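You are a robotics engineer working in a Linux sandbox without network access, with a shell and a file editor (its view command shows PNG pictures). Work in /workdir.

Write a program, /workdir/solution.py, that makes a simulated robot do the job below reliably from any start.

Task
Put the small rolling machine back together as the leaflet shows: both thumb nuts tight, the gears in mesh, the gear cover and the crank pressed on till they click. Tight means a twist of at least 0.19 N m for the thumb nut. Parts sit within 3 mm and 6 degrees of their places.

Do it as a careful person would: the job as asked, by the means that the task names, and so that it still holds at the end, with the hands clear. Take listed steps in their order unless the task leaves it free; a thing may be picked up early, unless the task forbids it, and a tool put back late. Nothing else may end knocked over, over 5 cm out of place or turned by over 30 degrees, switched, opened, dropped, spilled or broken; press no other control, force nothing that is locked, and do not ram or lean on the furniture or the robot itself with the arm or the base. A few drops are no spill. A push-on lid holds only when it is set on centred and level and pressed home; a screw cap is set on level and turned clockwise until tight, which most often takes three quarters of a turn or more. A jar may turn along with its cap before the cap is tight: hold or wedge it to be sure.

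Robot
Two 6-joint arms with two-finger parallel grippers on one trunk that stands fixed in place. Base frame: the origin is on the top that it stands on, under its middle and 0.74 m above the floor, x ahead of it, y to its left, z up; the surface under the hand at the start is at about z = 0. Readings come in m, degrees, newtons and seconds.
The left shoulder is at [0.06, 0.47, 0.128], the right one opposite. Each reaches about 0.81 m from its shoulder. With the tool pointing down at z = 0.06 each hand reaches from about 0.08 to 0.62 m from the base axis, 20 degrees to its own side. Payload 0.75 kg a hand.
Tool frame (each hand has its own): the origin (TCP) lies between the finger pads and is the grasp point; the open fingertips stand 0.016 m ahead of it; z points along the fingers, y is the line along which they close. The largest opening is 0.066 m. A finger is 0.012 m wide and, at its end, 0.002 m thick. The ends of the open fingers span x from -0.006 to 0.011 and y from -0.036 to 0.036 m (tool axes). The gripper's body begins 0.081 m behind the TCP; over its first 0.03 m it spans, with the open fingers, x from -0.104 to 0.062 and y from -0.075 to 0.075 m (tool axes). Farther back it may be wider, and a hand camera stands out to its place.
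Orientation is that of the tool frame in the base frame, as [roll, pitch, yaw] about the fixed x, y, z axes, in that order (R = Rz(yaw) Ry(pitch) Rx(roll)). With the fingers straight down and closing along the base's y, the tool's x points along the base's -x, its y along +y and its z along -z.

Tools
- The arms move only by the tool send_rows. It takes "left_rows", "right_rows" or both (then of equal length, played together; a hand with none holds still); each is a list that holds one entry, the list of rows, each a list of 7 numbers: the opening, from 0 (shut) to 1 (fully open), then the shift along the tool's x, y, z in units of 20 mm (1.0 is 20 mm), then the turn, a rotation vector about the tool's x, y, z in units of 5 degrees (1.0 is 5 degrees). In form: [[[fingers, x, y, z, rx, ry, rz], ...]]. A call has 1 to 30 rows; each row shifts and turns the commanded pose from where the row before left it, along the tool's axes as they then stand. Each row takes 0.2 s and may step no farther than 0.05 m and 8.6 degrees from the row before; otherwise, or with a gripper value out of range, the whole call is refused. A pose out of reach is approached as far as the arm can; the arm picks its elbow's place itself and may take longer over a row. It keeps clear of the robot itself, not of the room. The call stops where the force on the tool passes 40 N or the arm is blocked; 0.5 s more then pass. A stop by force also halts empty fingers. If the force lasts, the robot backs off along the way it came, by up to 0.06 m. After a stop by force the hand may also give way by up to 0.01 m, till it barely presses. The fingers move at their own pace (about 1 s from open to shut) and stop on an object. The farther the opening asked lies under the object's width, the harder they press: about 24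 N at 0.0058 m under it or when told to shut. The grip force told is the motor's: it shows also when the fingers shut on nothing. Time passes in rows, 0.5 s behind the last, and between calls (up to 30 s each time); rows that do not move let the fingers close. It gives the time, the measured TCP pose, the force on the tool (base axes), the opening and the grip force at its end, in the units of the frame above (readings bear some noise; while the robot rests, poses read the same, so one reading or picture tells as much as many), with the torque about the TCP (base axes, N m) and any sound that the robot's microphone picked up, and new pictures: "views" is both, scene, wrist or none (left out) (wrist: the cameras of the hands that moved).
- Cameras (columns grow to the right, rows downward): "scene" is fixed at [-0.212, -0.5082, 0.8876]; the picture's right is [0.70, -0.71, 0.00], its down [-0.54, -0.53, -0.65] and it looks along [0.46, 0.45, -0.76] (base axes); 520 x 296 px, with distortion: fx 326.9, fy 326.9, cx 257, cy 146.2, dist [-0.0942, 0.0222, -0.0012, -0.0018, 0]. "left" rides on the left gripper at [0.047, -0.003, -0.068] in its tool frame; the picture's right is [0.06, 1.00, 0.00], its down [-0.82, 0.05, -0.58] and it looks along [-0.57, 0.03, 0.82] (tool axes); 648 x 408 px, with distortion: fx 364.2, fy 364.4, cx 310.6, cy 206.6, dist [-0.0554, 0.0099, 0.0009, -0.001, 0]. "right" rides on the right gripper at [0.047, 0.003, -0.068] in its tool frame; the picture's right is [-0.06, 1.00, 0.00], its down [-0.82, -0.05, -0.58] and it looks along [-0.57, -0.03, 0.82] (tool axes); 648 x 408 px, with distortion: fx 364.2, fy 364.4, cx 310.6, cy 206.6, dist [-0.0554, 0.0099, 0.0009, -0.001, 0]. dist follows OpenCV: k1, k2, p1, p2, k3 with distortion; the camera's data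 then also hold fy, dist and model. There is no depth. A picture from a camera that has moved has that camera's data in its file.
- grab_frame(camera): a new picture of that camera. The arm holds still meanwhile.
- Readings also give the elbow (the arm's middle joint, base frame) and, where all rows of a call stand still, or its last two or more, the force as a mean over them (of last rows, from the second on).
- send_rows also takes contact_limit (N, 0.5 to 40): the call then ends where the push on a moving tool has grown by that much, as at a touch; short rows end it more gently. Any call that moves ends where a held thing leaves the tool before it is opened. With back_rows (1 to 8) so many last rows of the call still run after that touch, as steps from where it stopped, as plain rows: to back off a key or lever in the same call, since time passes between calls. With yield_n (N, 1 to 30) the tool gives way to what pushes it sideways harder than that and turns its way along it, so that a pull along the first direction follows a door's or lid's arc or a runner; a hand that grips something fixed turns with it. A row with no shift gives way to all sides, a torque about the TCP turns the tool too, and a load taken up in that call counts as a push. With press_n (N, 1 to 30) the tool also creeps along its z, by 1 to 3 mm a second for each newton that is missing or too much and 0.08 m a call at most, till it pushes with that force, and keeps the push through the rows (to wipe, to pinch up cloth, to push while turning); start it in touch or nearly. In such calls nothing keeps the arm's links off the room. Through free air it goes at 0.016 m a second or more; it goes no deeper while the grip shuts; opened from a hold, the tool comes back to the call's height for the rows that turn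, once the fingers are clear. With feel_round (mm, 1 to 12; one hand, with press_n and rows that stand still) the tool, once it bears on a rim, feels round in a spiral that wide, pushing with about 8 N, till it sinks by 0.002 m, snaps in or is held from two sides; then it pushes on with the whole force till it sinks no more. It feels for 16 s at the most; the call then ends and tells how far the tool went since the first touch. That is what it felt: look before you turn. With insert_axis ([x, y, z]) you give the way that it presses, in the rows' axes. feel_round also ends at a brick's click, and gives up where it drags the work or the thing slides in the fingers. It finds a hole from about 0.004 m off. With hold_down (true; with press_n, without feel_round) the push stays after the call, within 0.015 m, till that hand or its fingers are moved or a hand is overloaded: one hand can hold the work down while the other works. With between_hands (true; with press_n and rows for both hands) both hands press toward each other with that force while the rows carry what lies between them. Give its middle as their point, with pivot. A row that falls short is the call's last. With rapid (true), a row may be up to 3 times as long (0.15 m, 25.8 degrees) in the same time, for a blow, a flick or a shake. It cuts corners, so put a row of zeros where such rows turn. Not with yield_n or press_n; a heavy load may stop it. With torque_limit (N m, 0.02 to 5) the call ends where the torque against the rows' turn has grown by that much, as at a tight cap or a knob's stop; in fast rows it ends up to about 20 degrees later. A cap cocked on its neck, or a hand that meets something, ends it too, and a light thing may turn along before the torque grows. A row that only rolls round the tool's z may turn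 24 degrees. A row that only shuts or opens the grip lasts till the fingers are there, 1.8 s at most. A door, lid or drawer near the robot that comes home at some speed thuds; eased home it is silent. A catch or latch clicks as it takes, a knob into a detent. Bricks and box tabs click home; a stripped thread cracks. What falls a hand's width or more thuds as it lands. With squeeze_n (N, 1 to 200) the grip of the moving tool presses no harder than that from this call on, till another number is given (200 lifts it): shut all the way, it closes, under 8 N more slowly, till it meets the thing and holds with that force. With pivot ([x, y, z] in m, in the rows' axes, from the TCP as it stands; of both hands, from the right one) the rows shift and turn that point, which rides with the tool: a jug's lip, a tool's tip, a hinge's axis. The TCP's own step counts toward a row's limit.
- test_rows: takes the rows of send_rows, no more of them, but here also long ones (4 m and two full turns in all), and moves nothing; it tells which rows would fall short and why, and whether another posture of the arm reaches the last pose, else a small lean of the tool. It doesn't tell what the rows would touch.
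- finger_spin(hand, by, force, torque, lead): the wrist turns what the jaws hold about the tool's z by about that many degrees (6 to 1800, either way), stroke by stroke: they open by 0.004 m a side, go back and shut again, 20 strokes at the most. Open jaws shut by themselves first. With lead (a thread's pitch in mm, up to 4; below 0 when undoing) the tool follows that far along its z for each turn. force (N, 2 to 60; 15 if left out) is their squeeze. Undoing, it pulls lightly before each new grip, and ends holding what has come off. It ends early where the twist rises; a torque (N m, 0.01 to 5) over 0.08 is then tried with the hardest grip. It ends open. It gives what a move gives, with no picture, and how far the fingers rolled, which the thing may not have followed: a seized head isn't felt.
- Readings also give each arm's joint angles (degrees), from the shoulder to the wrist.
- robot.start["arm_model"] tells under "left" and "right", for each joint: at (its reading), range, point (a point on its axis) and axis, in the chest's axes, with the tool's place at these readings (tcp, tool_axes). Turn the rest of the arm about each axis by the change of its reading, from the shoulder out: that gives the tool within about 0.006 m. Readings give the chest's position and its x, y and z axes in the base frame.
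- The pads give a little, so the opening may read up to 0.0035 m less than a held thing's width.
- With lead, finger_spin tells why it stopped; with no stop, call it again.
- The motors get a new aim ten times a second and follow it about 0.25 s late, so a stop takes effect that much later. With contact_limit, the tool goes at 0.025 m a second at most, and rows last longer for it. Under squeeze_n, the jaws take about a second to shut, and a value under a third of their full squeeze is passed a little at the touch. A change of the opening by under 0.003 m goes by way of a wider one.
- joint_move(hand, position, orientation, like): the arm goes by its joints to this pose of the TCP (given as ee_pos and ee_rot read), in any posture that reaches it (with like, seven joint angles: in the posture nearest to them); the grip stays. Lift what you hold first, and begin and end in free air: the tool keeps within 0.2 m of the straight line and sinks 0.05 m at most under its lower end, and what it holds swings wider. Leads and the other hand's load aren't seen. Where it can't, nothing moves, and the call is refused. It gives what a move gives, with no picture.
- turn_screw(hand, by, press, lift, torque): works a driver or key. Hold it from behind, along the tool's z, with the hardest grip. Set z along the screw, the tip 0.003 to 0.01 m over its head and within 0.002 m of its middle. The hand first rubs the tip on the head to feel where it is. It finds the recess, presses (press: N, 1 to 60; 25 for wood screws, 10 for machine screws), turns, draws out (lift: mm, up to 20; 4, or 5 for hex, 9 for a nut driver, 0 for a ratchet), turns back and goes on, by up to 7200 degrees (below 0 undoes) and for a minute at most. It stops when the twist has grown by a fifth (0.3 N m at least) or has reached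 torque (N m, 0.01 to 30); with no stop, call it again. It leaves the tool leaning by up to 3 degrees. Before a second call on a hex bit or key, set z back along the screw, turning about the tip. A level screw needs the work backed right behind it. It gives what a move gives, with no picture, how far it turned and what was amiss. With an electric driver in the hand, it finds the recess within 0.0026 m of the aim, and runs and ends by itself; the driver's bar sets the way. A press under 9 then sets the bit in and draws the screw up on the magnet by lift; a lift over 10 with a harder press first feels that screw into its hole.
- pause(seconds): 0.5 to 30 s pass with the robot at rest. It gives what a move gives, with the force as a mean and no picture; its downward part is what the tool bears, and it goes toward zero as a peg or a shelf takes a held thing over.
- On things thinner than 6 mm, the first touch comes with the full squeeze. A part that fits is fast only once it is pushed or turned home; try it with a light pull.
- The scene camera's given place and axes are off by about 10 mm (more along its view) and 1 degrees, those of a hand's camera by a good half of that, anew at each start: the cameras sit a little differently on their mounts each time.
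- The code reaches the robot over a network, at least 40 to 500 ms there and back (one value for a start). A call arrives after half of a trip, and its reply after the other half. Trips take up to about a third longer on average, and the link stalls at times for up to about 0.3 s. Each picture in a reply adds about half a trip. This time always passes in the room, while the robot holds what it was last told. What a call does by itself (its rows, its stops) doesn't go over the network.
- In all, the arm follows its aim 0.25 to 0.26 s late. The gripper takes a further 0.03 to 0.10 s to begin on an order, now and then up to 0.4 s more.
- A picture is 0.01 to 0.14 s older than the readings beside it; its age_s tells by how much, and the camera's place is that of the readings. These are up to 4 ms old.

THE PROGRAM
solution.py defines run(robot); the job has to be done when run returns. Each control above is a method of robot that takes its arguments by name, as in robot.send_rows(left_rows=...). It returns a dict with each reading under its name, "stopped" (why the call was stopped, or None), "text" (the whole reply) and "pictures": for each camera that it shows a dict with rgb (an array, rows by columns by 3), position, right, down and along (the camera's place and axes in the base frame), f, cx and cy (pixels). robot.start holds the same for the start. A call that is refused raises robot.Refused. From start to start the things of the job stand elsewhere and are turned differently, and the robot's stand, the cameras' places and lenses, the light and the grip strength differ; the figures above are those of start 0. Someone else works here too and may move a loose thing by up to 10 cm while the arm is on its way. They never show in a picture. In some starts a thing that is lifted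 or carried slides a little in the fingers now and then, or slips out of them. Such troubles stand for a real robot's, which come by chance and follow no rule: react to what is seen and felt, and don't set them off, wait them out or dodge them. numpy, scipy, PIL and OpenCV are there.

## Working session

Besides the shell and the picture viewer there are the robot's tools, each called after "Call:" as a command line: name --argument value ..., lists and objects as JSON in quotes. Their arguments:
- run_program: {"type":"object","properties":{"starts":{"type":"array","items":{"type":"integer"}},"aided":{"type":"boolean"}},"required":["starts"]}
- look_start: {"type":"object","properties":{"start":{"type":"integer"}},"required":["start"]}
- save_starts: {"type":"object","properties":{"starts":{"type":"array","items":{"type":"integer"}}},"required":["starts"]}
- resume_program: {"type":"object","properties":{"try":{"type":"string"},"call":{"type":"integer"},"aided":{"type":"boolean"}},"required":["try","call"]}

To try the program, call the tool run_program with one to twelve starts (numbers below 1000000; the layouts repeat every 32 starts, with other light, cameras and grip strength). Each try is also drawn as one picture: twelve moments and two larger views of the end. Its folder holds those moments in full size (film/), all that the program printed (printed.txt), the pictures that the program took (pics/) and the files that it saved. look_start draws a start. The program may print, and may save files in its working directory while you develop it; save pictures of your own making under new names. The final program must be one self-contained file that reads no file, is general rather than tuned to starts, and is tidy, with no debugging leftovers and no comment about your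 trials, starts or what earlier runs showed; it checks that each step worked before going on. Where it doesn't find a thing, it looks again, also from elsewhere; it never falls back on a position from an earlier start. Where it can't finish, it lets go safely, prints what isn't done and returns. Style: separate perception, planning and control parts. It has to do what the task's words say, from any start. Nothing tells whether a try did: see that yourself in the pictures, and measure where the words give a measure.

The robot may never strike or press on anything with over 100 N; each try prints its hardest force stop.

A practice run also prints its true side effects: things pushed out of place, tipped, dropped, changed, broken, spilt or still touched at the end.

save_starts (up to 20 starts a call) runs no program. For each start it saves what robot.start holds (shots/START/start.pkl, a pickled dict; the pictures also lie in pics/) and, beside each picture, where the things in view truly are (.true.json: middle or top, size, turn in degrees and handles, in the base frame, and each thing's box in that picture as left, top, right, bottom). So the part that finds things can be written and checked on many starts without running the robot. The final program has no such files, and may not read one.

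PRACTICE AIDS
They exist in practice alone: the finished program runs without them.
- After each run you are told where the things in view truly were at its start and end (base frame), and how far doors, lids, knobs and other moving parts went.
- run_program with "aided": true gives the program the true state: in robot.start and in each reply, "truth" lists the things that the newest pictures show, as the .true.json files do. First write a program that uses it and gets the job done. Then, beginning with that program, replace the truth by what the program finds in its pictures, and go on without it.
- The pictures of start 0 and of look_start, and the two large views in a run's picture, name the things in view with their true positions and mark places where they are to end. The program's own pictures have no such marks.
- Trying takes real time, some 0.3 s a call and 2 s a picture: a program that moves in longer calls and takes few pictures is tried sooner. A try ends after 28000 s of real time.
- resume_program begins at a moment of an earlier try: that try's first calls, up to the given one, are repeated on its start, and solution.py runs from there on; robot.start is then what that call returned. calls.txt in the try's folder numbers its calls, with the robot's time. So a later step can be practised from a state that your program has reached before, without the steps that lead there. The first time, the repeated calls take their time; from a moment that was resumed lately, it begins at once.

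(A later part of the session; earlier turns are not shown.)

```bash
cd /workdir; cat src/a_base.py src/b_shapes.py src/c_kit.py
```

```text
"""Put the small rolling machine together.

The file has four parts: geometry and the models of robot and kit, perception,
planning, and control with the steps of the leaflet.  Lengths are in metres,
angles in radians, and poses are 4 x 4 matrices.
"""
import copy
import itertools
import re
from dataclasses import dataclass
from functools import cached_property, lru_cache

import cv2
import numpy as np
from scipy.spatial import cKDTree
from scipy.spatial.transform import Rotation

MM = 1e-3
DEG = np.pi / 180
X, Y, Z = np.eye(3)


class Trouble(Exception):
    """A step did not work out."""


# ---------------------------------------------------------------------------
# Geometry
# ---------------------------------------------------------------------------

def rot(vector):
    return cv2.Rodrigues(np.asarray(vector, float))[0]


def rotvec(R):
    return Rotation.from_matrix(R).as_rotvec()


def pose(R=np.eye(3), p=(0, 0, 0)):
    T = np.eye(4)
    T[:3, :3] = R
    T[:3, 3] = p
    return T


def shift(x=0.0, y=0.0, z=0.0):
    return pose(p=(x, y, z))


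def upright(p, yaw=0.0):
    return pose(rot(yaw * Z), p)


def twist(x):
    return pose(rot(x[3:6]), x[:3])


def untwist(T):
    return np.r_[T[:3, 3], rotvec(T[:3, :3])]


def inv(T):
    return pose(T[:3, :3].T, -T[:3, :3].T @ T[:3, 3])


def apply(T, points):
    return np.asarray(points) @ T[:3, :3].T + T[:3, 3]


def norm(v):
    return np.linalg.norm(v, axis=-1)


def unit(v):
    return v / (norm(v)[..., None] + 1e-12)


def wrap(angle, period=2 * np.pi):
    return (angle + period / 2) % period - period / 2


def yaw_of(T):
    return np.arctan2(T[1, 0] - T[0, 1], T[0, 0] + T[1, 1])


def arc(cosine):
    return np.arccos(np.clip(cosine, -1, 1))


def lean_of(T):
    return arc(T[2, 2])


def flat(T):
    """The upright pose on the table under a pose."""
    return upright(T[:3, 3] * [1, 1, 0], yaw_of(T))


def yaw_to(v):
    return np.arctan2(v[1], v[0])


def blend(A, B, t):
    """The pose a fraction t of the way from A to B."""
    R = A[:3, :3] @ rot(t * rotvec(A[:3, :3].T @ B[:3, :3]))
    return pose(R, A[:3, 3] + t * (B[:3, 3] - A[:3, 3]))


def level_fit(model, seen):
    """The pose on the table that best carries points in x and y onto others."""
    a, b = (points @ [1, 1j] for points in (model, seen))
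    turn = np.angle(np.vdot(a - a.mean(), b - b.mean()))
    origin = b.mean() - np.exp(1j * turn) * a.mean()
    return upright((origin.real, origin.imag, 0), turn)


def sigmas(*values):
    """Three lengths in mm and three angles in degrees, as a twist."""
    return np.array(values, float) * np.repeat([MM, DEG], 3)


# ---------------------------------------------------------------------------
# The arm's kinematics
# ---------------------------------------------------------------------------

class Chain:
    """One arm: the pose that its joints read, and the pose that it truly has."""

    ELBOW = np.array([0.0594, 0.0, 0.3])
    FOREARM = 0.3
    HAND = 0.1995
    LOW = np.array([-150, -70, 24, -120, 12, -168]) * DEG
    HIGH = np.array([150, 66, 168, 120, 121, 168]) * DEG

    def __init__(self, side, shoulder):
        self.sign = 1 if side == "left" else -1
        self.shoulder = np.array(shoulder, float)
        self.offsets = np.zeros(6)
        self.sag = np.zeros(3)

    def links(self, q):
        """The tool's pose, and the axis of each joint with a point on it."""
        s = self.sign
        waist = rot(-s * q[0] * Z)
        upper = waist @ rot(q[1] * Y)
        fore = upper @ rot(q[2] * Y)
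        roll = fore @ rot(-s * q[3] * Z)
        hand = roll @ rot(q[4] * Y) @ rot(-s * q[5] * Z)
        elbow = self.shoulder + upper @ self.ELBOW
        wrist = elbow + self.FOREARM * fore[:, 2]
        axes = np.array([-s * Z, waist[:, 1], waist[:, 1], -s * fore[:, 2], roll[:, 1], -s * hand[:, 2]])
        points = np.array([self.shoulder, self.shoulder, elbow, wrist, wrist, wrist])
        return pose(hand, wrist + self.HAND * hand[:, 2]), axes, points

    def forward(self, q):
        return self.links(q)[0]

    def inverse(self, T):
        """Joints for a pose, elbow up and wrist bent down; None beyond the arm's length."""
        s = self.sign
        w = T[:3, 3] - self.HAND * T[:3, 2] - self.shoulder
        upper, far = norm(self.ELBOW), norm(w)
        if not 0.05 < far < upper + self.FOREARM:
            return None
        knee = np.arctan2(self.ELBOW[0], self.ELBOW[2])
        inner = np.arccos((upper ** 2 + far ** 2 - self.FOREARM ** 2) / (2 * upper * far))
        bend = np.arccos((far ** 2 - upper ** 2 - self.FOREARM ** 2) / (2 * upper * self.FOREARM))
        heading = np.arctan2(w[1], w[0])
        lift = np.arctan2(norm(w[:2]), w[2]) - inner - knee
        M = (rot(heading * Z) @ rot((lift + bend + knee) * Y)).T @ T[:3, :3]
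        return np.array([-s * heading, lift, bend + knee, -s * np.arctan2(M[1, 2], M[0, 2]),
                         lean_of(M), -s * np.arctan2(M[2, 1], -M[2, 0])])

    @staticmethod
    def levers(q):
        """How far out the upper arm, the forearm and the hand point."""
        upper, fore = np.sin(q[1] + 0.2), np.sin(q[1] + q[2])
        return upper, fore, fore * np.cos(q[4]) + np.cos(q[1] + q[2]) * np.sin(q[4]) * np.cos(q[3])

    def slack(self, q, offsets=None, sag=None):
        """How far each joint truly stands from its reading."""
        slack = np.array(self.offsets if offsets is None else offsets)
        sag = self.sag if sag is None else sag
        upper, fore, hand = self.levers(q)
        slack[[1, 2, 4]] += sag * [upper + 0.6 * fore, fore - 1, hand]
        return slack

    def true_pose(self, q):
        return self.forward(q + self.slack(q))

    def joints_for(self, T):
        """The readings at which the tool truly has this pose; None if out of reach."""
        true = self.inverse(T)
        if true is None:
            return None
        q = true - self.slack(true - self.offsets)
        return q if np.all(q > self.LOW) and np.all(q < self.HIGH) else None


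# ---------------------------------------------------------------------------
# Shapes: what a thing looks like, and the room that it takes
# ---------------------------------------------------------------------------

class Shape:
    """Edges for the camera and solids for hiding and collisions; built in mm.

    An edge's sign is 1 where it is darker to its left, -1 where it is darker to
    its right, and 0 where that depends on the background.  Turns about z by the
    period change nothing; a round thing has the period 0.  A reversible thing
    is the same upside down.
    """

    def __init__(self, name, pitch=1.5, period=2 * np.pi, reversible=False):
        self.name, self.pitch, self.period, self.reversible = name, pitch, period, reversible
        self.points, self.tangents, self.signs = np.zeros((0, 3)), np.zeros((0, 3)), np.zeros(0)
        self.flanks, self.cylinders, self.boxes = [], [], []
        self.underside = None

    def _add(self, points, tangents, sign):
        self.points = np.vstack([self.points, points * MM])
        self.tangents = np.vstack([self.tangents, tangents])
        self.signs = np.r_[self.signs, np.broadcast_to(sign, len(points))]
        return self

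    def line(self, a, b, sign=0, pitch=None):
        a, b = np.array(a, float), np.array(b, float)
        n = max(1, int(norm(b - a) / (pitch or self.pitch)) - 1)
        t = np.arange(1, n + 1)[:, None] / (n + 1)
        return self._add(a + t * (b - a), np.tile(unit(b - a), (n, 1)), sign)

    def frame(self, hx, hy, z, x=0, sign=0, pitch=None):
        corners = [(x - hx, -hy, z), (x + hx, -hy, z), (x + hx, hy, z), (x - hx, hy, z)]
        for a, b in zip(corners, corners[1:] + corners[:1]):
            self.line(a, b, sign, pitch)
        return self

    def ring(self, r, z, x=0, sign=0):
        a = np.linspace(0, 2 * np.pi, max(16, int(2 * np.pi * r / self.pitch)), endpoint=False)
        c, s = np.cos(a), np.sin(a)
        return self._add(np.c_[x + r * c, r * s, z + 0 * a], np.c_[-s, c, 0 * a], sign)

    def flank(self, r, z0, z1, x=0, pitch=None):
        """The two lines along which a cylinder stands out from its background."""
        n = max(2, int((z1 - z0) / (pitch or self.pitch)))
        self.flanks.append((x * MM, r * MM, (z0 + (np.arange(n) + 0.5) * (z1 - z0) / n) * MM))
        return self

    def cylinder(self, r, z0, z1, x=0):
        self.cylinders.append(np.array([x, r, z0, z1]) * MM)
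        return self

    def box(self, hx, hy, z0, z1, x=0, y=0):
        self.boxes.append(np.array([[x - hx, y - hy, z0], [x + hx, y + hy, z1]]) * MM)
        return self

    def join(self, other, x, z, edges=True):
        """Take in another shape that stands at x and z."""
        offset = np.array([x, 0, z]) * MM
        self.cylinders += [c + offset[[0, 1, 2, 2]] for c in other.cylinders]
        self.boxes += [b + offset for b in other.boxes]
        if edges:
            self.flanks += [(fx + offset[0], r, heights + offset[2]) for fx, r, heights in other.flanks]
            self._add((other.points + offset) / MM, other.tangents, other.signs)
        return self

    def below(self):
        """A copy to take further edges, which count when the shape is seen from the side or from below."""
        self.underside = Shape(self.name, self.pitch).join(self, 0, 0)
        return self.underside

    def facing(self, eye):
        return self.underside if self.underside and eye[2] < 0.55 * norm(eye) else self

    def edges(self, eye):
        """Points, tangents and signs of the edges as seen from a place in the shape's frame."""
        model = self.facing(eye)
        points, tangents, signs = [model.points], [model.tangents], [model.signs]
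        for x, r, heights in model.flanks:
            to_eye = eye[:2] - [x, 0]
            if norm(to_eye) < 1.3 * r:
                continue
            for side in (-1, 1):
                a = np.arctan2(to_eye[1], to_eye[0]) + side * np.arccos(r / norm(to_eye))
                points.append(np.c_[x + r * np.cos(a) + 0 * heights, r * np.sin(a) + 0 * heights, heights])
                tangents.append(np.tile(Z, (len(heights), 1)))
                signs.append(0 * heights)
        return np.vstack(points), np.vstack(tangents), np.concatenate(signs)

    def hides(self, points, eye, grow):
        """Which points the solids, grown by so much, hide from the eye."""
        ray = eye - points
        ray[np.abs(ray) < 1e-9] = 1e-9
        hidden = np.zeros(len(points), bool)
        for low, high in self.boxes:
            t0, t1 = (low - grow - points) / ray, (high + grow - points) / ray
            enter, leave = np.minimum(t0, t1).max(1), np.maximum(t0, t1).min(1)
            hidden |= np.maximum(enter, 0) < np.minimum(leave, 1)
        for x, r, z0, z1 in self.cylinders:
            p, d = points[:, :2] - [x, 0], ray[:, :2]
            dd = (d * d).sum(1)
            middle = -(p * d).sum(1) / dd
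            half = np.sqrt(np.maximum(middle ** 2 - ((p * p).sum(1) - (r + grow) ** 2) / dd, 0))
            t0, t1 = (z0 - grow - points[:, 2]) / ray[:, 2], (z1 + grow - points[:, 2]) / ray[:, 2]
            enter = np.maximum(middle - half, np.minimum(t0, t1))
            leave = np.minimum(middle + half, np.maximum(t0, t1))
            hidden |= np.maximum(enter, 0) < np.minimum(leave, 1)
        return hidden

    def distance(self, points):
        """How far points are from the solids; below 0 inside."""
        gaps = []
        if self.boxes:
            low, high = np.array(self.boxes).transpose(1, 0, 2)[:, :, None]
            gaps.append(np.maximum(low - points, points - high))
        for x, r, z0, z1 in self.cylinders:
            side = np.hypot(points[:, 0] - x, points[:, 1]) - r
            gaps.append(np.c_[side, np.minimum(side, 0), np.maximum(z0 - points[:, 2], points[:, 2] - z1)][None])
        gaps = np.concatenate(gaps)
        outside = np.maximum(gaps, 0)
        return (np.sqrt(np.einsum("snk,snk->sn", outside, outside)) + np.minimum(gaps.max(2), 0)).min(0)

    @cached_property
    def solid_corners(self):
        a = np.arange(24) * np.pi / 6
        drums = [np.c_[x + r * np.cos(a), r * np.sin(a), np.repeat(ends, 12)] for x, r, *ends in self.cylinders]
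        return drums + [np.array(list(itertools.product(*box.T))) for box in self.boxes]

    @cached_property
    def corners(self):
        return np.vstack(self.solid_corners)

    @cached_property
    def bounds(self):
        return np.array([self.corners.min(0), self.corners.max(0)])

    @cached_property
    def spins(self):
        """The turns about z that change nothing."""
        period = self.period or 15 * DEG
        return [upright((0, 0, 0), k * period) for k in range(round(2 * np.pi / period))]

    @cached_property
    def symmetries(self):
        flip = pose(rot(np.pi * X), self.bounds[1] * Z)
        return self.spins + [flip @ spin for spin in self.spins if self.reversible]

    @cached_property
    def size(self):
        return np.ptp(self.bounds, axis=0).max()

    @cached_property
    def skin(self):
        """Points all over the solids."""
        def steps(a, b, pitch):
            return np.linspace(a, b, int((b - a) / pitch) + 2)
        points = []
        for low, high in self.boxes:
            pitch = max(6 * MM, norm(high - low) / 18)
            grid = np.array(list(itertools.product(*(steps(a, b, pitch) for a, b in zip(low, high)))))
            points.append(grid[np.any(np.isclose(grid, low) | np.isclose(grid, high), 1)])
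        for x, r, z0, z1 in self.cylinders:
            pitch = max(6 * MM, r / 2)
            a, z = (v.ravel() for v in np.meshgrid(steps(0, 2 * np.pi, pitch / r)[1:], steps(z0, z1, pitch)))
            points += [np.c_[x + r * np.cos(a), r * np.sin(a), z], [[x, 0, z1]]]
        return np.vstack(points)


@dataclass(eq=False)
class Thing:
    shape: Shape
    pose: np.ndarray

    @property
    def middle(self):
        return apply(self.pose, self.shape.bounds.mean(0))

    @property
    def skin(self):
        return apply(self.pose, self.shape.skin)

    @property
    def heights(self):
        """Of its lowest and its highest point."""
        heights = apply(self.pose, self.shape.corners)[:, 2]
        return heights.min(), heights.max()

    def distance(self, points):
        return self.shape.distance(apply(inv(self.pose), np.atleast_2d(points)))

    def hides(self, points, eye):
        return self.shape.hides(apply(inv(self.pose), points), apply(inv(self.pose), eye), 0.6 * MM)


@lru_cache(None)
def hand_shape(gap, sweep=0):
    """The room that a hand takes with its fingers so many mm apart and opening by so many more, in the tool's frame."""
    shape = Shape("hand")
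    slices = [(16, 12, -2, 9.5, 3.5), (12, 7, -4, 10.5, 5.5), (7, 0, -7, 12, 8.5), (0, -8, -10, 14, 11.5),
              (-8, -16, -13, 16, 15), (-16, -24, -16, 18, 18.5), (-24, -34, -20, 22, 23), (-34, -76, -27, 30, 27)]
    for front, back, x0, x1, thick in slices:
        inner, outer = gap / 2 + (16 - front) * 0.1, (gap + sweep) / 2 + thick
        for side in (-1, 1):
            shape.box((x1 - x0) / 2, (outer - inner) / 2, back, front, (x0 + x1) / 2, side * (outer + inner) / 2)
    rail, camera, motor = (20, 77, -102, -73), (24, 14, -98, -64, 44), (62, 33, -138, -96, -46)
    return shape.box(*rail).box(34, 55, -102, -83, -4).box(*camera).box(*motor).cylinder(42, -225, -130)


def finger_shape(opening):
    """The outlines that the fingers show to their own camera, in the tool's frame."""
    shape = Shape("fingers", 1.2)
    for side in (1, -1):
        def at(x, y, z):
            return x, side * (y + opening / MM / 2), z
        shape.line(at(-1.2, 0, 16), at(6.5, 0, 16), -side, 1.0)
        shape.line(at(-1.2, 0, 16), at(-25.5, 6.7, -50.3), side, 2.2)
        shape.line(at(8.92, 2.13, 15), at(12.0, 8.87, -0.4), -side, 1.0)
    return shape


# The kit, in mm.  Each part has its origin in its lowest face and z up; the
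# machine's frame is that of the housing, with x toward the long roller.
DECK, ROD_TOP, PLATE_SEAT = 26, 156, 136
ROD_X, SLOT_X, ROLLER_X = 54, 32, 13
STUB, BARREL_TOP = 11, 120.5
TOOTH = 36 * DEG


def housing_shape():
    shape = Shape("end housing", 2.0).frame(66, 33, DECK, pitch=4).box(66, 33, 0, DECK)
    shape.ring(6.45, DECK, ROLLER_X, 1).ring(4.4, DECK, -ROLLER_X, 1)
    for side in (-1, 1):
        shape.frame(3.4, 10.45, DECK, side * SLOT_X, 1, 3).cylinder(3, DECK, ROD_TOP, side * ROD_X)
        shape.flank(2.95, DECK + 8, 138, side * ROD_X, 5).ring(2.5, ROD_TOP, side * ROD_X)
    return shape


def roller_shape(name, length):
    shape = Shape(name, period=0).cylinder(4, 0, length - 1.5).cylinder(12.5, STUB + 0.5, BARREL_TOP - 0.5)
    shape.ring(12.05, BARREL_TOP).ring(12.5, STUB + 0.5).flank(12.5, STUB + 3, BARREL_TOP - 2, pitch=4)
    shape.ring(2.5, length).flank(4, BARREL_TOP + 2, length - 2, pitch=2).below().flank(4, 1.5, STUB - 1)
    return shape


def wiper_shape():
    shape = Shape("blue wiper", 1.5, np.pi, True).box(2.55, 10.05, 0, 120)
    for x, y in itertools.product((-2.55, 2.55), (-10.05, 10.05)):
        shape.line((x, y, 0), (x, y, 120), pitch=4)
    for side, z in itertools.product((-1, 1), (0, 120)):
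        shape.line((2.55 * side, -10.05, z), (2.55 * side, 10.05, z))
        shape.line((-2.2, 9.9 * side, z), (2.2, 9.9 * side, z), pitch=0.45)
    return shape


def plate_shape():
    shape = Shape("side plate", 1.5, np.pi, True).box(66, 27, 0, 6).frame(66, 27, 6, pitch=3.5)
    for side in (-1, 1):
        shape.ring(7.4, 6, side * ROLLER_X).ring(3.6, 6, side * ROD_X)
    return shape


def gear_shape():
    shape = Shape("brass gear", 1.1, TOOTH, True).ring(4.38, 10, sign=1).cylinder(14.5, 0, 10)
    flank = np.array([[9.25, 2.95, 10], [9.56, 1.7, 10], [12.5, 1.53, 10], [14.9, 0.67, 10]])
    for k in range(10):
        tooth = np.vstack([flank, flank[::-1] * [1, -1, 1]]) @ rot(-k * TOOTH * Z)
        for a, b in zip(tooth, tooth[1:]):
            shape.line(a, b, pitch=0.8)
    return shape


def cover_shape():
    shape = Shape("gear cover", 1.3, np.pi).box(34, 21, 0, 26).frame(34, 21, 26, pitch=2.5)
    underside = shape.ring(4.8, 26, ROLLER_X, 1).ring(4.8, 26, -ROLLER_X, 1).below()
    underside.frame(34, 21, 0, pitch=2.5).frame(31, 18, 0, sign=-1, pitch=2.5)
    for x, y in itertools.product((-34, 34), (-21, 21)):
        underside.line((x, y, 0), (x, y, 26), pitch=2.5)
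    return shape


def crank_shape():
    shape = Shape("crank", 1.3).cylinder(8.4, 0, 18).ring(8.6, 18).flank(8.35, 2, 16)
    shape.cylinder(8.7, 4, 35, 65).ring(8.7, 34.3, 65).flank(8.85, 12, 32, 65, 2).box(32, 6.5, 0, 4, 40)
    shape.line((9, 6.55, 4), (56, 6.55, 4), pitch=2).line((9, -6.55, 4), (56, -6.55, 4), pitch=2)
    shape.below().ring(8.4, 0).line((9, 6.55, 0), (71, 6.55, 0), pitch=2).line((9, -6.55, 0), (71, -6.55, 0), pitch=2)
    return shape


HOUSING, WIPER, PLATE = housing_shape(), wiper_shape(), plate_shape()
GEAR, COVER, CRANK = gear_shape(), cover_shape(), crank_shape()
LONG_ROLLER, SHORT_ROLLER = roller_shape("long roller", 168), roller_shape("short roller", 152)
TUBE = Shape("spacer tube", 1.2, 0, True).cylinder(6.4, 0, 110).ring(6.45, 110).ring(3.64, 110, sign=1)
TUBE.ring(6.5, 0).flank(6.5, 2, 108, pitch=4)
BUSH = Shape("nylon bush", 1.3, 0).cylinder(10.4, 6.2, 14).cylinder(7, 0, 6.2).ring(10.43, 14).ring(10.43, 6.25)
BUSH.ring(4.35, 14, sign=1).below().ring(7, 0).ring(4.35, 0, sign=-1).flank(10.4, 6.7, 13.5).flank(7, 0.5, 5.5)
NUT = Shape("thumb nut", 1.3, 0).cylinder(12.6, 7.4, 16.6).cylinder(7, 0, 7.4).ring(12.44, 17).ring(12.74, 7.4)
NUT.ring(3.54, 17, sign=1).below().ring(7, 0).ring(3.5, 0, sign=-1).flank(12.6, 8, 16).flank(7, 0.5, 6.5)

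# The tall parts wait in a rack, the others on the table or on a low rest.
RACKED = [(LONG_ROLLER, (-60, 35, 9)), (SHORT_ROLLER, (0, 35, 9)), (TUBE, (60, 35, 20)),
          (WIPER, (-60, -35, 6)), (WIPER, (0, -35, 6)), (TUBE, (60, -35, 20))]
LOOSE = {HOUSING: 1, PLATE: 1, COVER: 1, CRANK: 1, GEAR: 2, BUSH: 2, NUT: 2}
PLATE_REST = 12 * MM
REST = Shape("rest").box(6, 40, 0, 11, 34).box(6, 40, 0, 11, -34)
RACK = Shape("rack").box(90, 65, 0, 20).box(3, 3, 20, 40, 60, 35).box(3, 3, 20, 40, 60, -35)
MAST = Shape("mast").cylinder(48, 0, 110).cylinder(40, 110, 450, -25)
FOOT = Shape("foot of an arm").cylinder(105, 0, 22).cylinder(65, 22, 55)
TURRET = Shape("what a hand is kept off at its own shoulder").cylinder(106, 0, 86).cylinder(50, 86, 160)
ARM_LINK = Shape("link of an arm").cylinder(55, -30, 330)
ARM_HAND = Shape("other hand").box(105, 90, -215, -60, -15).box(45, 75, -60, 25)
LEAFLET_HEIGHT, LEAFLET_LEAN = 0.265, 0.44

# The logarithms of red to green, of blue to green, and of brightness to that of the table.
TABLE_TINT = np.array([0.14, -0.83])
TINTS = {LONG_ROLLER: (0, -0.4, -0.4), SHORT_ROLLER: (0, -0.4, -0.4), WIPER: (-0.8, 0.5, -1.1), TUBE: (-0.2, -0.3, -2),
         PLATE: (-0.2, -0.1, 0.55), BUSH: (-0.15, -0.2, 0.7), NUT: (-0.15, -0.15, 0.35), GEAR: (0.25, -1.9, -0.6),
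         COVER: (-2.1, 0, -0.3), CRANK: (-0.7, -0.1, -0.2)}

# The turns from upright in which a fallen part can come to rest, by how many grips it takes to undo them.
FALLS = {LONG_ROLLER: [90 * Y], SHORT_ROLLER: [90 * Y], TUBE: [90 * Y], WIPER: [90 * Y, 90 * X], GEAR: [90 * Y],
         BUSH: [61 * Y, 90 * Y, 180 * Y], NUT: [53 * Y, 90 * Y, 180 * Y], COVER: [90 * Y, 180 * Y, 90 * X],
         CRANK: [90 * X, -90 * X]}


def laid(shape, R):
    """The pose of a shape that is turned like this and lies on the table, with its middle over the origin."""
    return pose(R, np.r_[-(R @ shape.bounds.mean(0))[:2], -(shape.corners @ R[2]).min()])


def resting(shape):
    """The ways in which a thing may rest on the table, upright first."""
    return [laid(shape, rot(turn * DEG)) for turn in [0 * Z] + FALLS.get(shape, [])]


def laid_out(shape):
    """How a loose part rests at the start."""
    return shift(z=PLATE_REST * (shape is PLATE))


def nearest_rest(thing):
    """(angle, index, pose): the way of resting that a thing is nearest to, and the like-looking pose that matches it."""
    T = thing.pose
    if thing.shape.period == 0:
        T = T @ upright((0, 0, 0), yaw_to(-T[2]))
    return min(((arc((T @ turn)[2, :3] @ rest[2, :3]), index, T @ turn) for turn in thing.shape.symmetries
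                for index, rest in enumerate(resting(thing.shape))), key=lambda option: round(option[0], 6))


def settled(thing, tolerance=4 * DEG):
    """A measured thing, put level and on the table if it nearly is."""
    angle, index, T = nearest_rest(thing)
    if angle < tolerance:
        up = T[:3, :3] @ resting(thing.shape)[index][2, :3]
        T = pose(p=thing.middle) @ pose(rot(angle * unit(np.cross(up, Z)))) @ pose(p=-thing.middle) @ T
    lowest = Thing(thing.shape, T).heights[0]
    return Thing(thing.shape, shift(z=-lowest * (lowest < 3.5 * MM)) @ T)


def is_tall(shape):
    return shape.bounds[1, 2] > 0.1


@dataclass(frozen=True, eq=False)
class Pinch:
    """A place on a part's axis at which the fingers can hold it; lengths in mm."""
    width: float             # between the fingers
    middle: float            # height of what they hold
    tips: float              # the fingertips stay above this height on a part that is set down upright
    turns: tuple = (0 * Z,)  # in degrees, from a tool that closes along the part's y
    pads: tuple = (1,)       # places across the pads, along the tool's x


PINCHES = {
    LONG_ROLLER: [Pinch(25, 104, 97)], SHORT_ROLLER: [Pinch(25, 104, 97)], TUBE: [Pinch(12, 93, 86)],
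    WIPER: [Pinch(20, 103, 96, pads=(4, 0)), Pinch(5, 103, 96, (90 * Z,))], PLATE: [Pinch(54, 2, -5)],
    BUSH: [Pinch(20, 10, 7.7)], NUT: [Pinch(24, 12, 8.5)], GEAR: [Pinch(28.5, 5, 2.3)],
    COVER: [Pinch(42, 13, 9), Pinch(26, 13, 9, (90 * X, -90 * X))],
    CRANK: [Pinch(16.8, 9, 4, (0 * Z, 180 * Z)), Pinch(16.8, 15, 5.5, (90 * Z, -90 * Z))],
}


@dataclass(eq=False)
class Berth:
    """A pose of a part, which it enters and leaves straight up and down over so much height."""
    pose: np.ndarray
    rise: float = 30 * MM
    falls: tuple = (0,)      # heights from which the part may be left to slide into it


@dataclass(frozen=True)
class Step:
    """Where a part goes in the machine; the heights are those of its foot, in mm."""
    shape: Shape
    x: float
    gates: tuple             # where it has to find its way onto or into something
    seat: float              # where it ends

    @property
    def rest(self):
        """Where it comes to rest when it is set on; a nut then stands on its thread."""
        return self.seat + THREAD * (self.shape is NUT)

    @property
    def clicks(self):
        return self.shape in (COVER, CRANK)

    def place(self, yaw=0.0):
        """The part's pose in the machine when it has been set on."""
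        return upright((self.x * MM, 0, self.rest * MM), yaw)

    def berth(self, machine, yaw):
        """A tube may be left to slide down the rest of its rod."""
        return Berth(machine.pose @ self.place(yaw), self.rise, (0, 0.03, 0.06) if self.shape is TUBE else (0,))

    @property
    def rise(self):
        """From there up to where it is free of the machine, in m."""
        return (max(self.gates[0], LONG_TOP * (self.shape is COVER)) + 8 - self.rest) * MM


LONG_TOP, SHORT_TOP, ROD_LEDGE, PLATE_TOP, GEAR_TOP, THREAD = 183, 167, 140, 142, 160, 7
STEPS = [
    Step(LONG_ROLLER, ROLLER_X, (DECK,), DECK - STUB), Step(SHORT_ROLLER, -ROLLER_X, (DECK,), DECK - STUB),
    Step(WIPER, SLOT_X, (DECK,), 14), Step(WIPER, -SLOT_X, (DECK,), 14),
    Step(TUBE, ROD_X, (ROD_TOP, ROD_LEDGE), DECK), Step(TUBE, -ROD_X, (ROD_TOP, ROD_LEDGE), DECK),
    Step(PLATE, 0, (LONG_TOP, SHORT_TOP, ROD_TOP, ROD_LEDGE), PLATE_SEAT),
    Step(BUSH, ROLLER_X, (LONG_TOP, PLATE_TOP), PLATE_SEAT), Step(BUSH, -ROLLER_X, (SHORT_TOP, PLATE_TOP), PLATE_SEAT),
    Step(NUT, ROD_X, (ROD_TOP,), PLATE_TOP), Step(NUT, -ROD_X, (ROD_TOP,), PLATE_TOP),
    Step(GEAR, ROLLER_X, (LONG_TOP,), 150), Step(GEAR, -ROLLER_X, (SHORT_TOP, GEAR_TOP), 150),
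    Step(COVER, 0, (GEAR_TOP,), PLATE_TOP), Step(CRANK, ROLLER_X, (LONG_TOP,), 168),
]


@lru_cache(None)
def machine_shape(done, without=None):
    """The machine after so many steps, if need be without the part of one of them."""
    shape = Shape("machine").join(HOUSING, 0, 0, done < 7)
    for step in STEPS[:done]:
        if step is not without:
            shape.join(step.shape, step.x, step.seat, done >= 7 and step.shape not in (GEAR, WIPER, TUBE))
    for side in (-1, 1):
        shape.flank(2.9, 143, ROD_TOP - 1, side * ROD_X, 2)
        if done >= 7:
            shape.ring(2.5, ROD_TOP, side * ROD_X)
    return shape
```

```bash
cd /workdir; cat src/f_bench.py src/g_plan.py src/i_arm.py
```

```text
class Bench:
    """What is known of the table and the things on it."""

    FOG = 0.185

    def __init__(self, shoulders):
        self.fixtures = [Thing(MAST, np.eye(4))] + [Thing(FOOT, shift(x, y)) for x, y, _ in shoulders]
        self.parts, self.machine, self.rack = [], None, None
        self.table = TableMap()
        self.floor = self.FOG
        self.read_map()

    def read_map(self):
        self.table.clear(self.things())
        self.wall, self.clutter = self.table.wall(), self.table.obstacles()

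    def things(self, *skip):
        return [thing for thing in self.fixtures + self.parts + [self.machine, self.rack] if thing and thing not in skip]

    def near(self, thing):
        """The things that may hide this one."""
        return [other for other in self.things(thing) if other.distance(thing.middle) < 0.15]

    def points(self, *skip):
        return np.vstack([self.clutter] + [thing.skin for thing in self.things(*skip)])


# ---------------------------------------------------------------------------
# Planning: free room, routes and views
# ---------------------------------------------------------------------------

DOWN = np.diag([-1.0, 1.0, -1.0])


def tool_frame(p, yaw, tilt=0.0):
    """A tool with level closing line; a tilt above 0 makes its camera look down more steeply."""
    return pose(rot(yaw * Z) @ DOWN @ rot(tilt * Y), p)


class Space:
    """The room that is free for an arm with a given hand and load."""

    FAR = 0.025

    def __init__(self, chain, points, wall, floor, hand, load):
        self.chain, self.hand, self.load = chain, hand, load
        self.points, self.wall, self.floor = points, wall, floor
        self.tree = cKDTree(points)

    def with_hand(self, hand):
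        """The same room for a bare hand of another shape."""
        space = copy.copy(self)
        space.hand, space.load = hand, None
        return space

    def body_gap(self, q):
        """The robot keeps its hand off its own body by the joints' readings, not by where the hand truly is."""
        T, gap = self.chain.forward(q), np.inf
        for body, foot in ((MAST, 0 * Z), (TURRET, self.chain.shoulder * [1, 1, 0])):
            if norm((T[:3, 3] - foot)[:2]) < 0.21 + body.bounds[1, 1]:
                gap = min(gap, self.hand.distance(apply(inv(T), body.skin + foot)).min(),
                          body.distance(apply(T, self.hand.corners) - foot).min())
        return gap

    def hand_gap(self, T):
        """The least distance of the hand and its load from the things."""
        gap = self.FAR
        for shape, place in [(self.hand, T)] + ([(self.load.shape, T @ self.load.pose)] if self.load else []):
            low, high = shape.bounds + [[-self.FAR], [self.FAR]]
            offsets = self.points - apply(place, (low + high) / 2)
            local = offsets[np.einsum("nk,nk->n", offsets, offsets) < norm(high - low) ** 2 / 4] @ place[:3, :3]
            local = local[np.all(np.abs(local) < (high - low) / 2, 1)] + (low + high) / 2
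            if len(local):
                gap = min(gap, shape.distance(local).min())
        return gap

    def line_gap(self, a, b):
        """The least distance of a line from the things."""
        return self.tree.query(np.linspace(a, b, int(norm(b - a) / 0.015) + 2), distance_upper_bound=0.08)[0].min()

    def gap(self, q, table=True):
        """The least distance of arm, hand and load from things, wall and table."""
        T, axes, joints = self.chain.links(q + self.chain.slack(q))
        corners = apply(T, self.hand.corners)
        body = corners[self.hand.corners[:, 2] < -0.015]
        if self.load:
            corners = np.vstack([corners, apply(T @ self.load.pose, self.load.shape.corners)])
        shoulder, _, elbow, wrist = joints[:4]
        crook = shoulder + rot(-0.195 * axes[1]) @ (elbow - shoulder)
        gaps = [self.hand_gap(T), (corners if table else body)[:, 2].min() - self.floor,
                self.body_gap(q) - 5 * MM, self.wall - corners[:, 1].max(),
                self.wall - max(crook[1] + 0.005 + 0.045 * abs(axes[1, 1]), wrist[1] + 0.03)]
        for a, b, radius in ((shoulder, crook, 0.035), (crook, elbow, 0.035), (elbow, wrist, 0.035)):
            gaps.append(self.line_gap(a, b) - radius)
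        return min(gaps)

    def sweep_is_free(self, a, b, margin, ends):
        """Whether a move by the joints keeps the margin; near the route's ends less will do."""
        n = int(travel(a, b) / 0.02) + 2
        for i in np.argsort(np.arange(1, n + 1) * 0.618 % 1):
            q = a + (b - a) * (i + 1) / n
            wanted = min([margin] + [gap - MM + 6 * margin * travel(q, end) for end, gap in ends])
            if self.gap(q) < wanted:
                return False
        return True

    def is_free_above(self, q, rise):
        """Whether the hand can rise straight up by so much and stay about as clear of things as it is."""
        T, least = self.chain.true_pose(q), self.gap(q) - MM
        column = [self.chain.joints_for(shift(z=height) @ T) for height in np.linspace(rise, 0, 6, endpoint=False)]
        return all(joints is not None and self.gap(joints) > least for joints in column)

    def ways_out(self, q):
        """(cost, waypoints) of moves that lift the hand out from among the things."""
        T = self.chain.true_pose(q)
        inward = unit((self.chain.shoulder - T[:3, 3]) * [1, 1, 0])
        first = self.chain.joints_for(shift(z=0.03) @ T)
        ways = [(0.0, [q])]
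        for rise, back in itertools.product((0.03, 0.08, 0.14, 0.22), (0.0, 0.06, -0.06)):
            top = self.chain.joints_for(pose(p=rise * Z + back * inward) @ T)
            if top is not None and np.abs(top - q).max() < 80 * DEG:
                ways.append((rise + abs(back), [q, top] if first is None or rise < 0.05 else [q, first, top]))
        return ways

    def route(self, start, goal, margin):
        """Joint waypoints from start to goal: straight if that is free, else over or round the things."""
        ends = [(start, self.gap(start)), (goal, self.gap(goal))]
        known = {}

        def free(*path):
            for a, b in zip(path, path[1:]):
                key = (a.tobytes(), b.tobytes())
                if key not in known:
                    known[key] = self.sweep_is_free(a, b, margin, ends)
                if not known[key]:
                    return False
            return True

        outs, homes = self.ways_out(start), self.ways_out(goal)
        for (_, out), (_, home) in sorted(itertools.product(outs, homes), key=lambda p: p[0][0] + p[1][0])[:60]:
            if free(*out) and free(*home) and free(out[-1], home[-1]):
                return (out + home[::-1])[1:]
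        trees = [[way for _, way in ways if free(*way)] for ways in (outs, homes)]
        rng = np.random.default_rng(0)
        for n in range(900):
            grown, other = trees[n % 2], trees[1 - n % 2]
            q = grown[rng.integers(len(grown))][-1] + rng.normal(size=6) * rng.choice([3, 8, 20]) * DEG
            q = np.clip(q + rng.uniform(0, 0.4) * (other[0][0] - q), Chain.LOW, Chain.HIGH)
            way, back = (min(tree, key=lambda way: travel(way[-1], q)) for tree in (grown, other))
            if free(way[-1], q):
                grown.append(way + [q])
                if free(q, back[-1]):
                    path = (way + [q] + back[::-1])[::-1 if n % 2 else 1]
                    for i in range(len(path) - 2, 0, -1):
                        if free(path[i - 1], path[i + 1]):
                            del path[i]
                    return path[1:]
        return None


def travel(a, b):
    """About how far the hand's outermost points go between two sets of joints."""
    return np.abs(b - a) @ [0.45, 0.45, 0.4, 0.22, 0.22, 0.12]


def arm_points(chain, q):
    """An arm that stands still, as an obstacle for the other one."""
    T, _, (shoulder, _, elbow, wrist, *_) = chain.links(q + chain.slack(q))
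    things = [Thing(ARM_HAND, T)]
    for a, b in ((shoulder, elbow), (elbow, wrist)):
        along = unit(b - a)
        across = unit(np.cross(along, [0.1, 0.2, 1.3]))
        things.append(Thing(ARM_LINK, pose(np.c_[across, np.cross(along, across), along], a)))
    return np.vstack([thing.skin for thing in things])


def strain(q):
    """A cost that grows as joints near their limits and the wrist twists."""
    room = np.minimum(q - Chain.LOW, Chain.HIGH - q)
    return np.sum(np.maximum(0, 1 - room / (12 * DEG)) ** 2) + 0.15 * q[3] ** 2 + 0.05 * q[5] ** 2


def view_joints(chain, mount, target, distance, bearing, slant, roll):
    """Joints that show a target a little above the picture's middle, clear of the fingers.

    The camera stands at a slant off the vertical, on a bearing counted from that of the shoulder.
    """
    bearing += yaw_to(chain.shoulder - target)
    towards = -np.array([np.sin(slant) * np.cos(bearing), np.sin(slant) * np.sin(bearing), np.cos(slant)])
    eye = target - distance * towards
    right = unit(np.cross(rot((yaw_to(eye - chain.shoulder) + roll) * Z)[:, 0], towards))
    R = np.c_[right, np.cross(towards, right), towards] @ rot(-14 * DEG * X)
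    return chain.joints_for(pose(R, eye) @ inv(mount))


def plan_view(space, screens, mount, target, distance, bearing, slant):
    """Joints for a view of a target past the screens, as near to the wished one as may be; None if there are none."""
    changes = itertools.product((0, 0.03, 0.06, 0.1, 0.16), (0, 0.4, -0.4, 1.2, -1.2, np.pi), (0, -0.25, 0.25, 0.5),
                                (0, 0.6, -0.6, 1.2, -1.2, 2, -2, 3))
    best, least = None, np.inf
    for cost, (farther, aside, lower, roll) in sorted((np.abs(c) @ [8, 0.7, 2, 0.2], c) for c in changes):
        if cost > least:
            break
        q = view_joints(space.chain, mount, target, distance + farther, bearing + aside, slant + lower, roll)
        if q is None or cost + strain(q) > least or space.gap(q) < 18 * MM:
            continue
        eye = (space.chain.true_pose(q) @ mount)[:3, 3]
        if not any(thing.hides(target + 0.01 * np.array([X, Y, -X, -Y]), eye).any() for thing in screens):
            best, least = q, cost + strain(q)
    return best


class Coverage:
    """Chooses views that show what has not been looked at, the likeliest places first."""

    def __init__(self, cells, weights, arms):
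        self.cells, self.weights = cells, weights / weights.sum()
        self.views = []
        targets = sheet_of(np.arange(-0.04, 0.62, 0.11), np.arange(-0.44, 0.6, 0.11)).reshape(-1, 3)
        angles = (0, 0, 0), (0, 0.55, 0), (np.pi, 0.4, 0), (1.6, 0.45, 0), (-1.6, 0.45, 0), (0, 0.1, 1.5), (0, 0.1, -1.5)
        for arm, target, view in itertools.product(arms, targets, angles):
            q = view_joints(arm.chain, arm.mount, target, 0.35 + 0.06 * view[1], *view)
            if q is not None and strain(q) < 1:
                self.views.append((arm, q, self.shown(arm.preview(q))))

    def shown(self, picture):
        return picture.shows(self.cells) & (norm(self.cells - picture.pose[:3, 3]) < 0.45)

    def add(self, picture, things):
        shown = self.shown(picture)
        for thing in things:
            shown[shown] &= ~thing.hides(self.cells[shown], picture.pose[:3, 3])
        self.weights[shown] *= 0.2

    def next_view(self, active):
        """(gain, arm, joints) of the best view that is left, which is then spent."""
        gains = [self.weights[shown].sum() * (1 if arm is active else 0.5) / (1 + travel(arm.q, q))
                 for arm, q, shown in self.views]
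        arm, q, shown = self.views.pop(np.argmax(gains))
        return self.weights[shown].sum(), arm, q


# ---------------------------------------------------------------------------
# Control: one arm
# ---------------------------------------------------------------------------

FULL_OPENING = 0.066


class Dropped(Exception):
    """A part has left the fingers."""

    def __init__(self, part):
        super().__init__("the %s slipped out of the fingers" % part.shape.name)
        self.part = part


class Arm:
    """Moves an arm by its joints, allowing for their friction, and takes its pictures."""

    PLAY = np.array([0.35, 0.48, 0.41, 0.16, 0.12, 0.33]) * DEG
    STILL = np.array([0.1, 0.1, 0.13, 0.1, 0.1, 0.15]) * DEG

    def __init__(self, robot, side):
        self.robot, self.side = robot, side
        shoulder = np.add(robot.start["chest position"], robot.start["arm_model"][side]["point"][1])
        self.chain = Chain(side, shoulder)
        self.read(robot.start)
        self.mount = inv(self.chain.forward(self.q)) @ Picture(robot.start["pictures"][side]).pose
        self.aim, self.aim_known, self.drift, self.grip = self.q, False, np.zeros(6), 1.0
        self.load, self.pinch, self.last_picture, self.latched = None, None, None, False

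    def read(self, reply):
        self.reply = reply
        R = Rotation.from_euler("xyz", reply[self.side + "_ee_rot"], degrees=True).as_matrix()
        rough = np.delete(reply[self.side + "_joint angles"], 2) * DEG
        q = self.chain.inverse(pose(R, reply[self.side + "_ee_pos"]))
        self.q = q if q is not None and np.abs(q - rough).max() < DEG else rough
        self.opening = reply[self.side + "_opening"]
        self.force = np.array(reply[self.side + "_contact_force"])
        self.torque = np.array(reply[self.side + "_wrist_torque"])

    @property
    def tool(self):
        return self.chain.true_pose(self.q)

    @property
    def held(self):
        """The load where it is now."""
        return Thing(self.load.shape, self.tool @ self.load.pose)

    @property
    def bears(self):
        """Whether the hand or its load presses on something below."""
        return self.force[2] > 9

    def bias(self, q):
        """How far a joint's aim must lie from it to bear the arm's weight."""
        upper, _, hand = self.chain.levers(q)
        prior = [0, -0.68 - 0.5 * upper - 0.4 * hand, -0.47 - 0.7 * upper + 0.6 * hand, 0, 0.2 * upper - hand, 0]
        return np.array(prior) * DEG + self.drift

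    def take_aim(self, aim):
        """Give the arm an aim outright, so that the rows go on from a known one; tells whether it took it."""
        T = self.chain.forward(aim)
        angles = Rotation.from_matrix(T[:3, :3]).as_euler("xyz", degrees=True)
        try:
            self.read(self.robot.joint_move(hand=self.side, position=T[:3, 3].tolist(), orientation=angles.tolist(),
                                            like=list(self.reply[self.side + "_joint angles"])))
        except self.robot.Refused:
            return False
        self.aim, self.aim_known, self.drift = aim, True, np.zeros(6)
        return True

    def draw_in(self):
        """Take a first aim, a little up and with the elbow well bent."""
        here = self.chain.forward(self.q)
        for back in (0.0, 0.03, 0.06, 0.09, 0.12):
            inward = unit((self.chain.shoulder - here[:3, 3]) * [1, 1, 0])
            aim = self.chain.inverse(pose(p=0.025 * Z + back * inward) @ here)
            if aim is not None and aim[2] > 45 * DEG and self.take_aim(aim):
                return

    def rows_along(self, aims, pace):
        rows, last = [], self.aim
        for q in aims:
            n = 1
            while True:
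                poses = [self.chain.forward(last + (q - last) * i / n) for i in range(n + 1)]
                steps = np.array([untwist(inv(A) @ B) for A, B in zip(poses, poses[1:])])
                excess = max(norm(steps[:, :3]).max() / pace, norm(steps[:, 3:]).max() / (8.3 * DEG))
                if excess <= 1:
                    break
                n = max(n + 1, int(n * excess))
            for i, step in enumerate(steps):
                row = np.r_[self.grip, step[:3] / 0.02, step[3:] / (5 * DEG)]
                rows.append((row.tolist(), last + (q - last) * (i + 1) / n))
            last = q
        return rows

    def send(self, aims, pace=0.04, **options):
        """Send the joints through these aims; tells why the arm stopped, if it did."""
        rows = self.rows_along(aims, pace)
        for first in range(0, len(rows), 30):
            batch = rows[first:first + 30]
            self.read(self.robot.send_rows(**{self.side + "_rows": [[row for row, _ in batch]]}, **options))
            stopped = self.reply["stopped"] or ("out of reach" if "out of reach" in self.reply["text"] else None)
            self.aim, self.aim_known = (self.q, False) if stopped else (batch[-1][1], self.aim_known)
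            for sound in re.findall(r"\b(?:snap|click|pop)\b", self.reply["text"]):
                self.latched = sound != "pop"
            if self.load and self.opening < 0.4 * self.pinch.width * MM:
                part, self.load = self.held, None
                raise Dropped(part)
            if stopped:
                return stopped
        return None

    def follow(self, path, free=True, **options):
        """Go through joint readings, with the aim ahead of each joint by its friction."""
        aims, last, sense = [], self.q, np.zeros(6)
        for q in path:
            moves = np.abs(q - last) > self.STILL
            sense = np.where(moves, np.sign(q - last), sense)
            aims.append(q + self.bias(q) + sense * self.PLAY)
            last = np.where(moves, q, last)
        stopped = self.send(aims + aims[-1:], **options)
        if free and not stopped:
            lead = self.aim - self.q - self.bias(self.q)
            expected = np.where(sense != 0, sense * self.PLAY, np.clip(lead, -self.PLAY, self.PLAY))
            self.drift = np.clip(self.drift + 0.55 * (lead - expected), -2.5 * DEG, 2.5 * DEG)
        return stopped

    def joints_for(self, T):
        q = self.chain.joints_for(T)
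        if q is None:
            raise Trouble("a pose is out of reach")
        return q

    def move(self, T, pace=0.012, **options):
        """Move the tool straight to a pose."""
        A = self.tool
        n = int(max(norm(T[:3, 3] - A[:3, 3]) / (0.8 * pace), norm(untwist(inv(A) @ T)[3:]) / (6 * DEG))) + 1
        return self.follow([self.joints_for(blend(A, T, (i + 1) / n)) for i in range(n)], **options)

    def settle(self, T, across=0.9 * MM, up=1.0 * MM, turn=0.6 * DEG, point=(0, 0, 0), tries=6, free=True):
        """Repeat a move until a point of the tool is near enough; the demand eases with each try."""
        for n in range(tries):
            miss, ease = apply(T, point) - apply(self.tool, point), 1 + 0.12 * n
            near = norm(miss[:2]) < across * ease and abs(miss[2]) < up * ease
            if near and norm(untwist(inv(T) @ self.tool)[3:]) < turn * ease or self.bears and miss[2] < 0:
                break
            self.follow([self.joints_for(T)], free)

    def set_fingers(self, opening, **options):
        self.grip = float(np.clip(opening / FULL_OPENING, 0, 1))
        self.send([self.aim] * 2, **options)

    def let_go(self):
        """Open the fingers a little; gives the load as it was left."""
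        part, self.load = self.held, None
        self.set_fingers(self.opening + RELEASE)
        return part

    def see_load(self, picture, others=(), fresh=False):
        """Find how the load sits in the fingers now."""
        shape, place = self.load.shape, self.load.pose
        axis = place[:3, 2 if abs(place[1, 2]) < 0.7 else 0]
        closing = unit(Y - axis[1] * axis)
        pinch = inv(place) @ pose(np.c_[np.cross(closing, axis), closing, axis], PAD)
        turn = 3 if shape in (GEAR, CRANK) else 0.5
        if shape is WIPER:
            picture.uncover(apply(self.held.pose, shape.corners[shape.corners[:, 2] > 0]))
        tight = (1, 0.3, 1, 0.4, 0.7, turn) if fresh else (0.4, 0.1, 0.5, 0.1, 0.2, turn / 3)
        fit = track(picture, shape, self.tool @ place, spread_about(pinch, *tight),
                    spread_about(pinch, 2, 0.3, 3, 0.4, 3, turn), others)
        if fit.support > 0.45:
            self.load.pose = inv(self.tool) @ fit.pose
        return fit.support > 0.45

    def picture(self):
        self.send([self.aim], views="wrist")
        picture = self.last_picture = Picture(self.reply["pictures"][self.side])
        picture.pose, picture.joints = self.tool @ self.mount, self.q
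        picture.mask_fingers(self.mount, self.opening)
        return picture

    def preview(self, q):
        """The last picture's frame, moved to where the camera stands at these joints."""
        picture = copy.copy(self.last_picture)
        picture.pose = self.chain.true_pose(q) @ self.mount
        return picture
```

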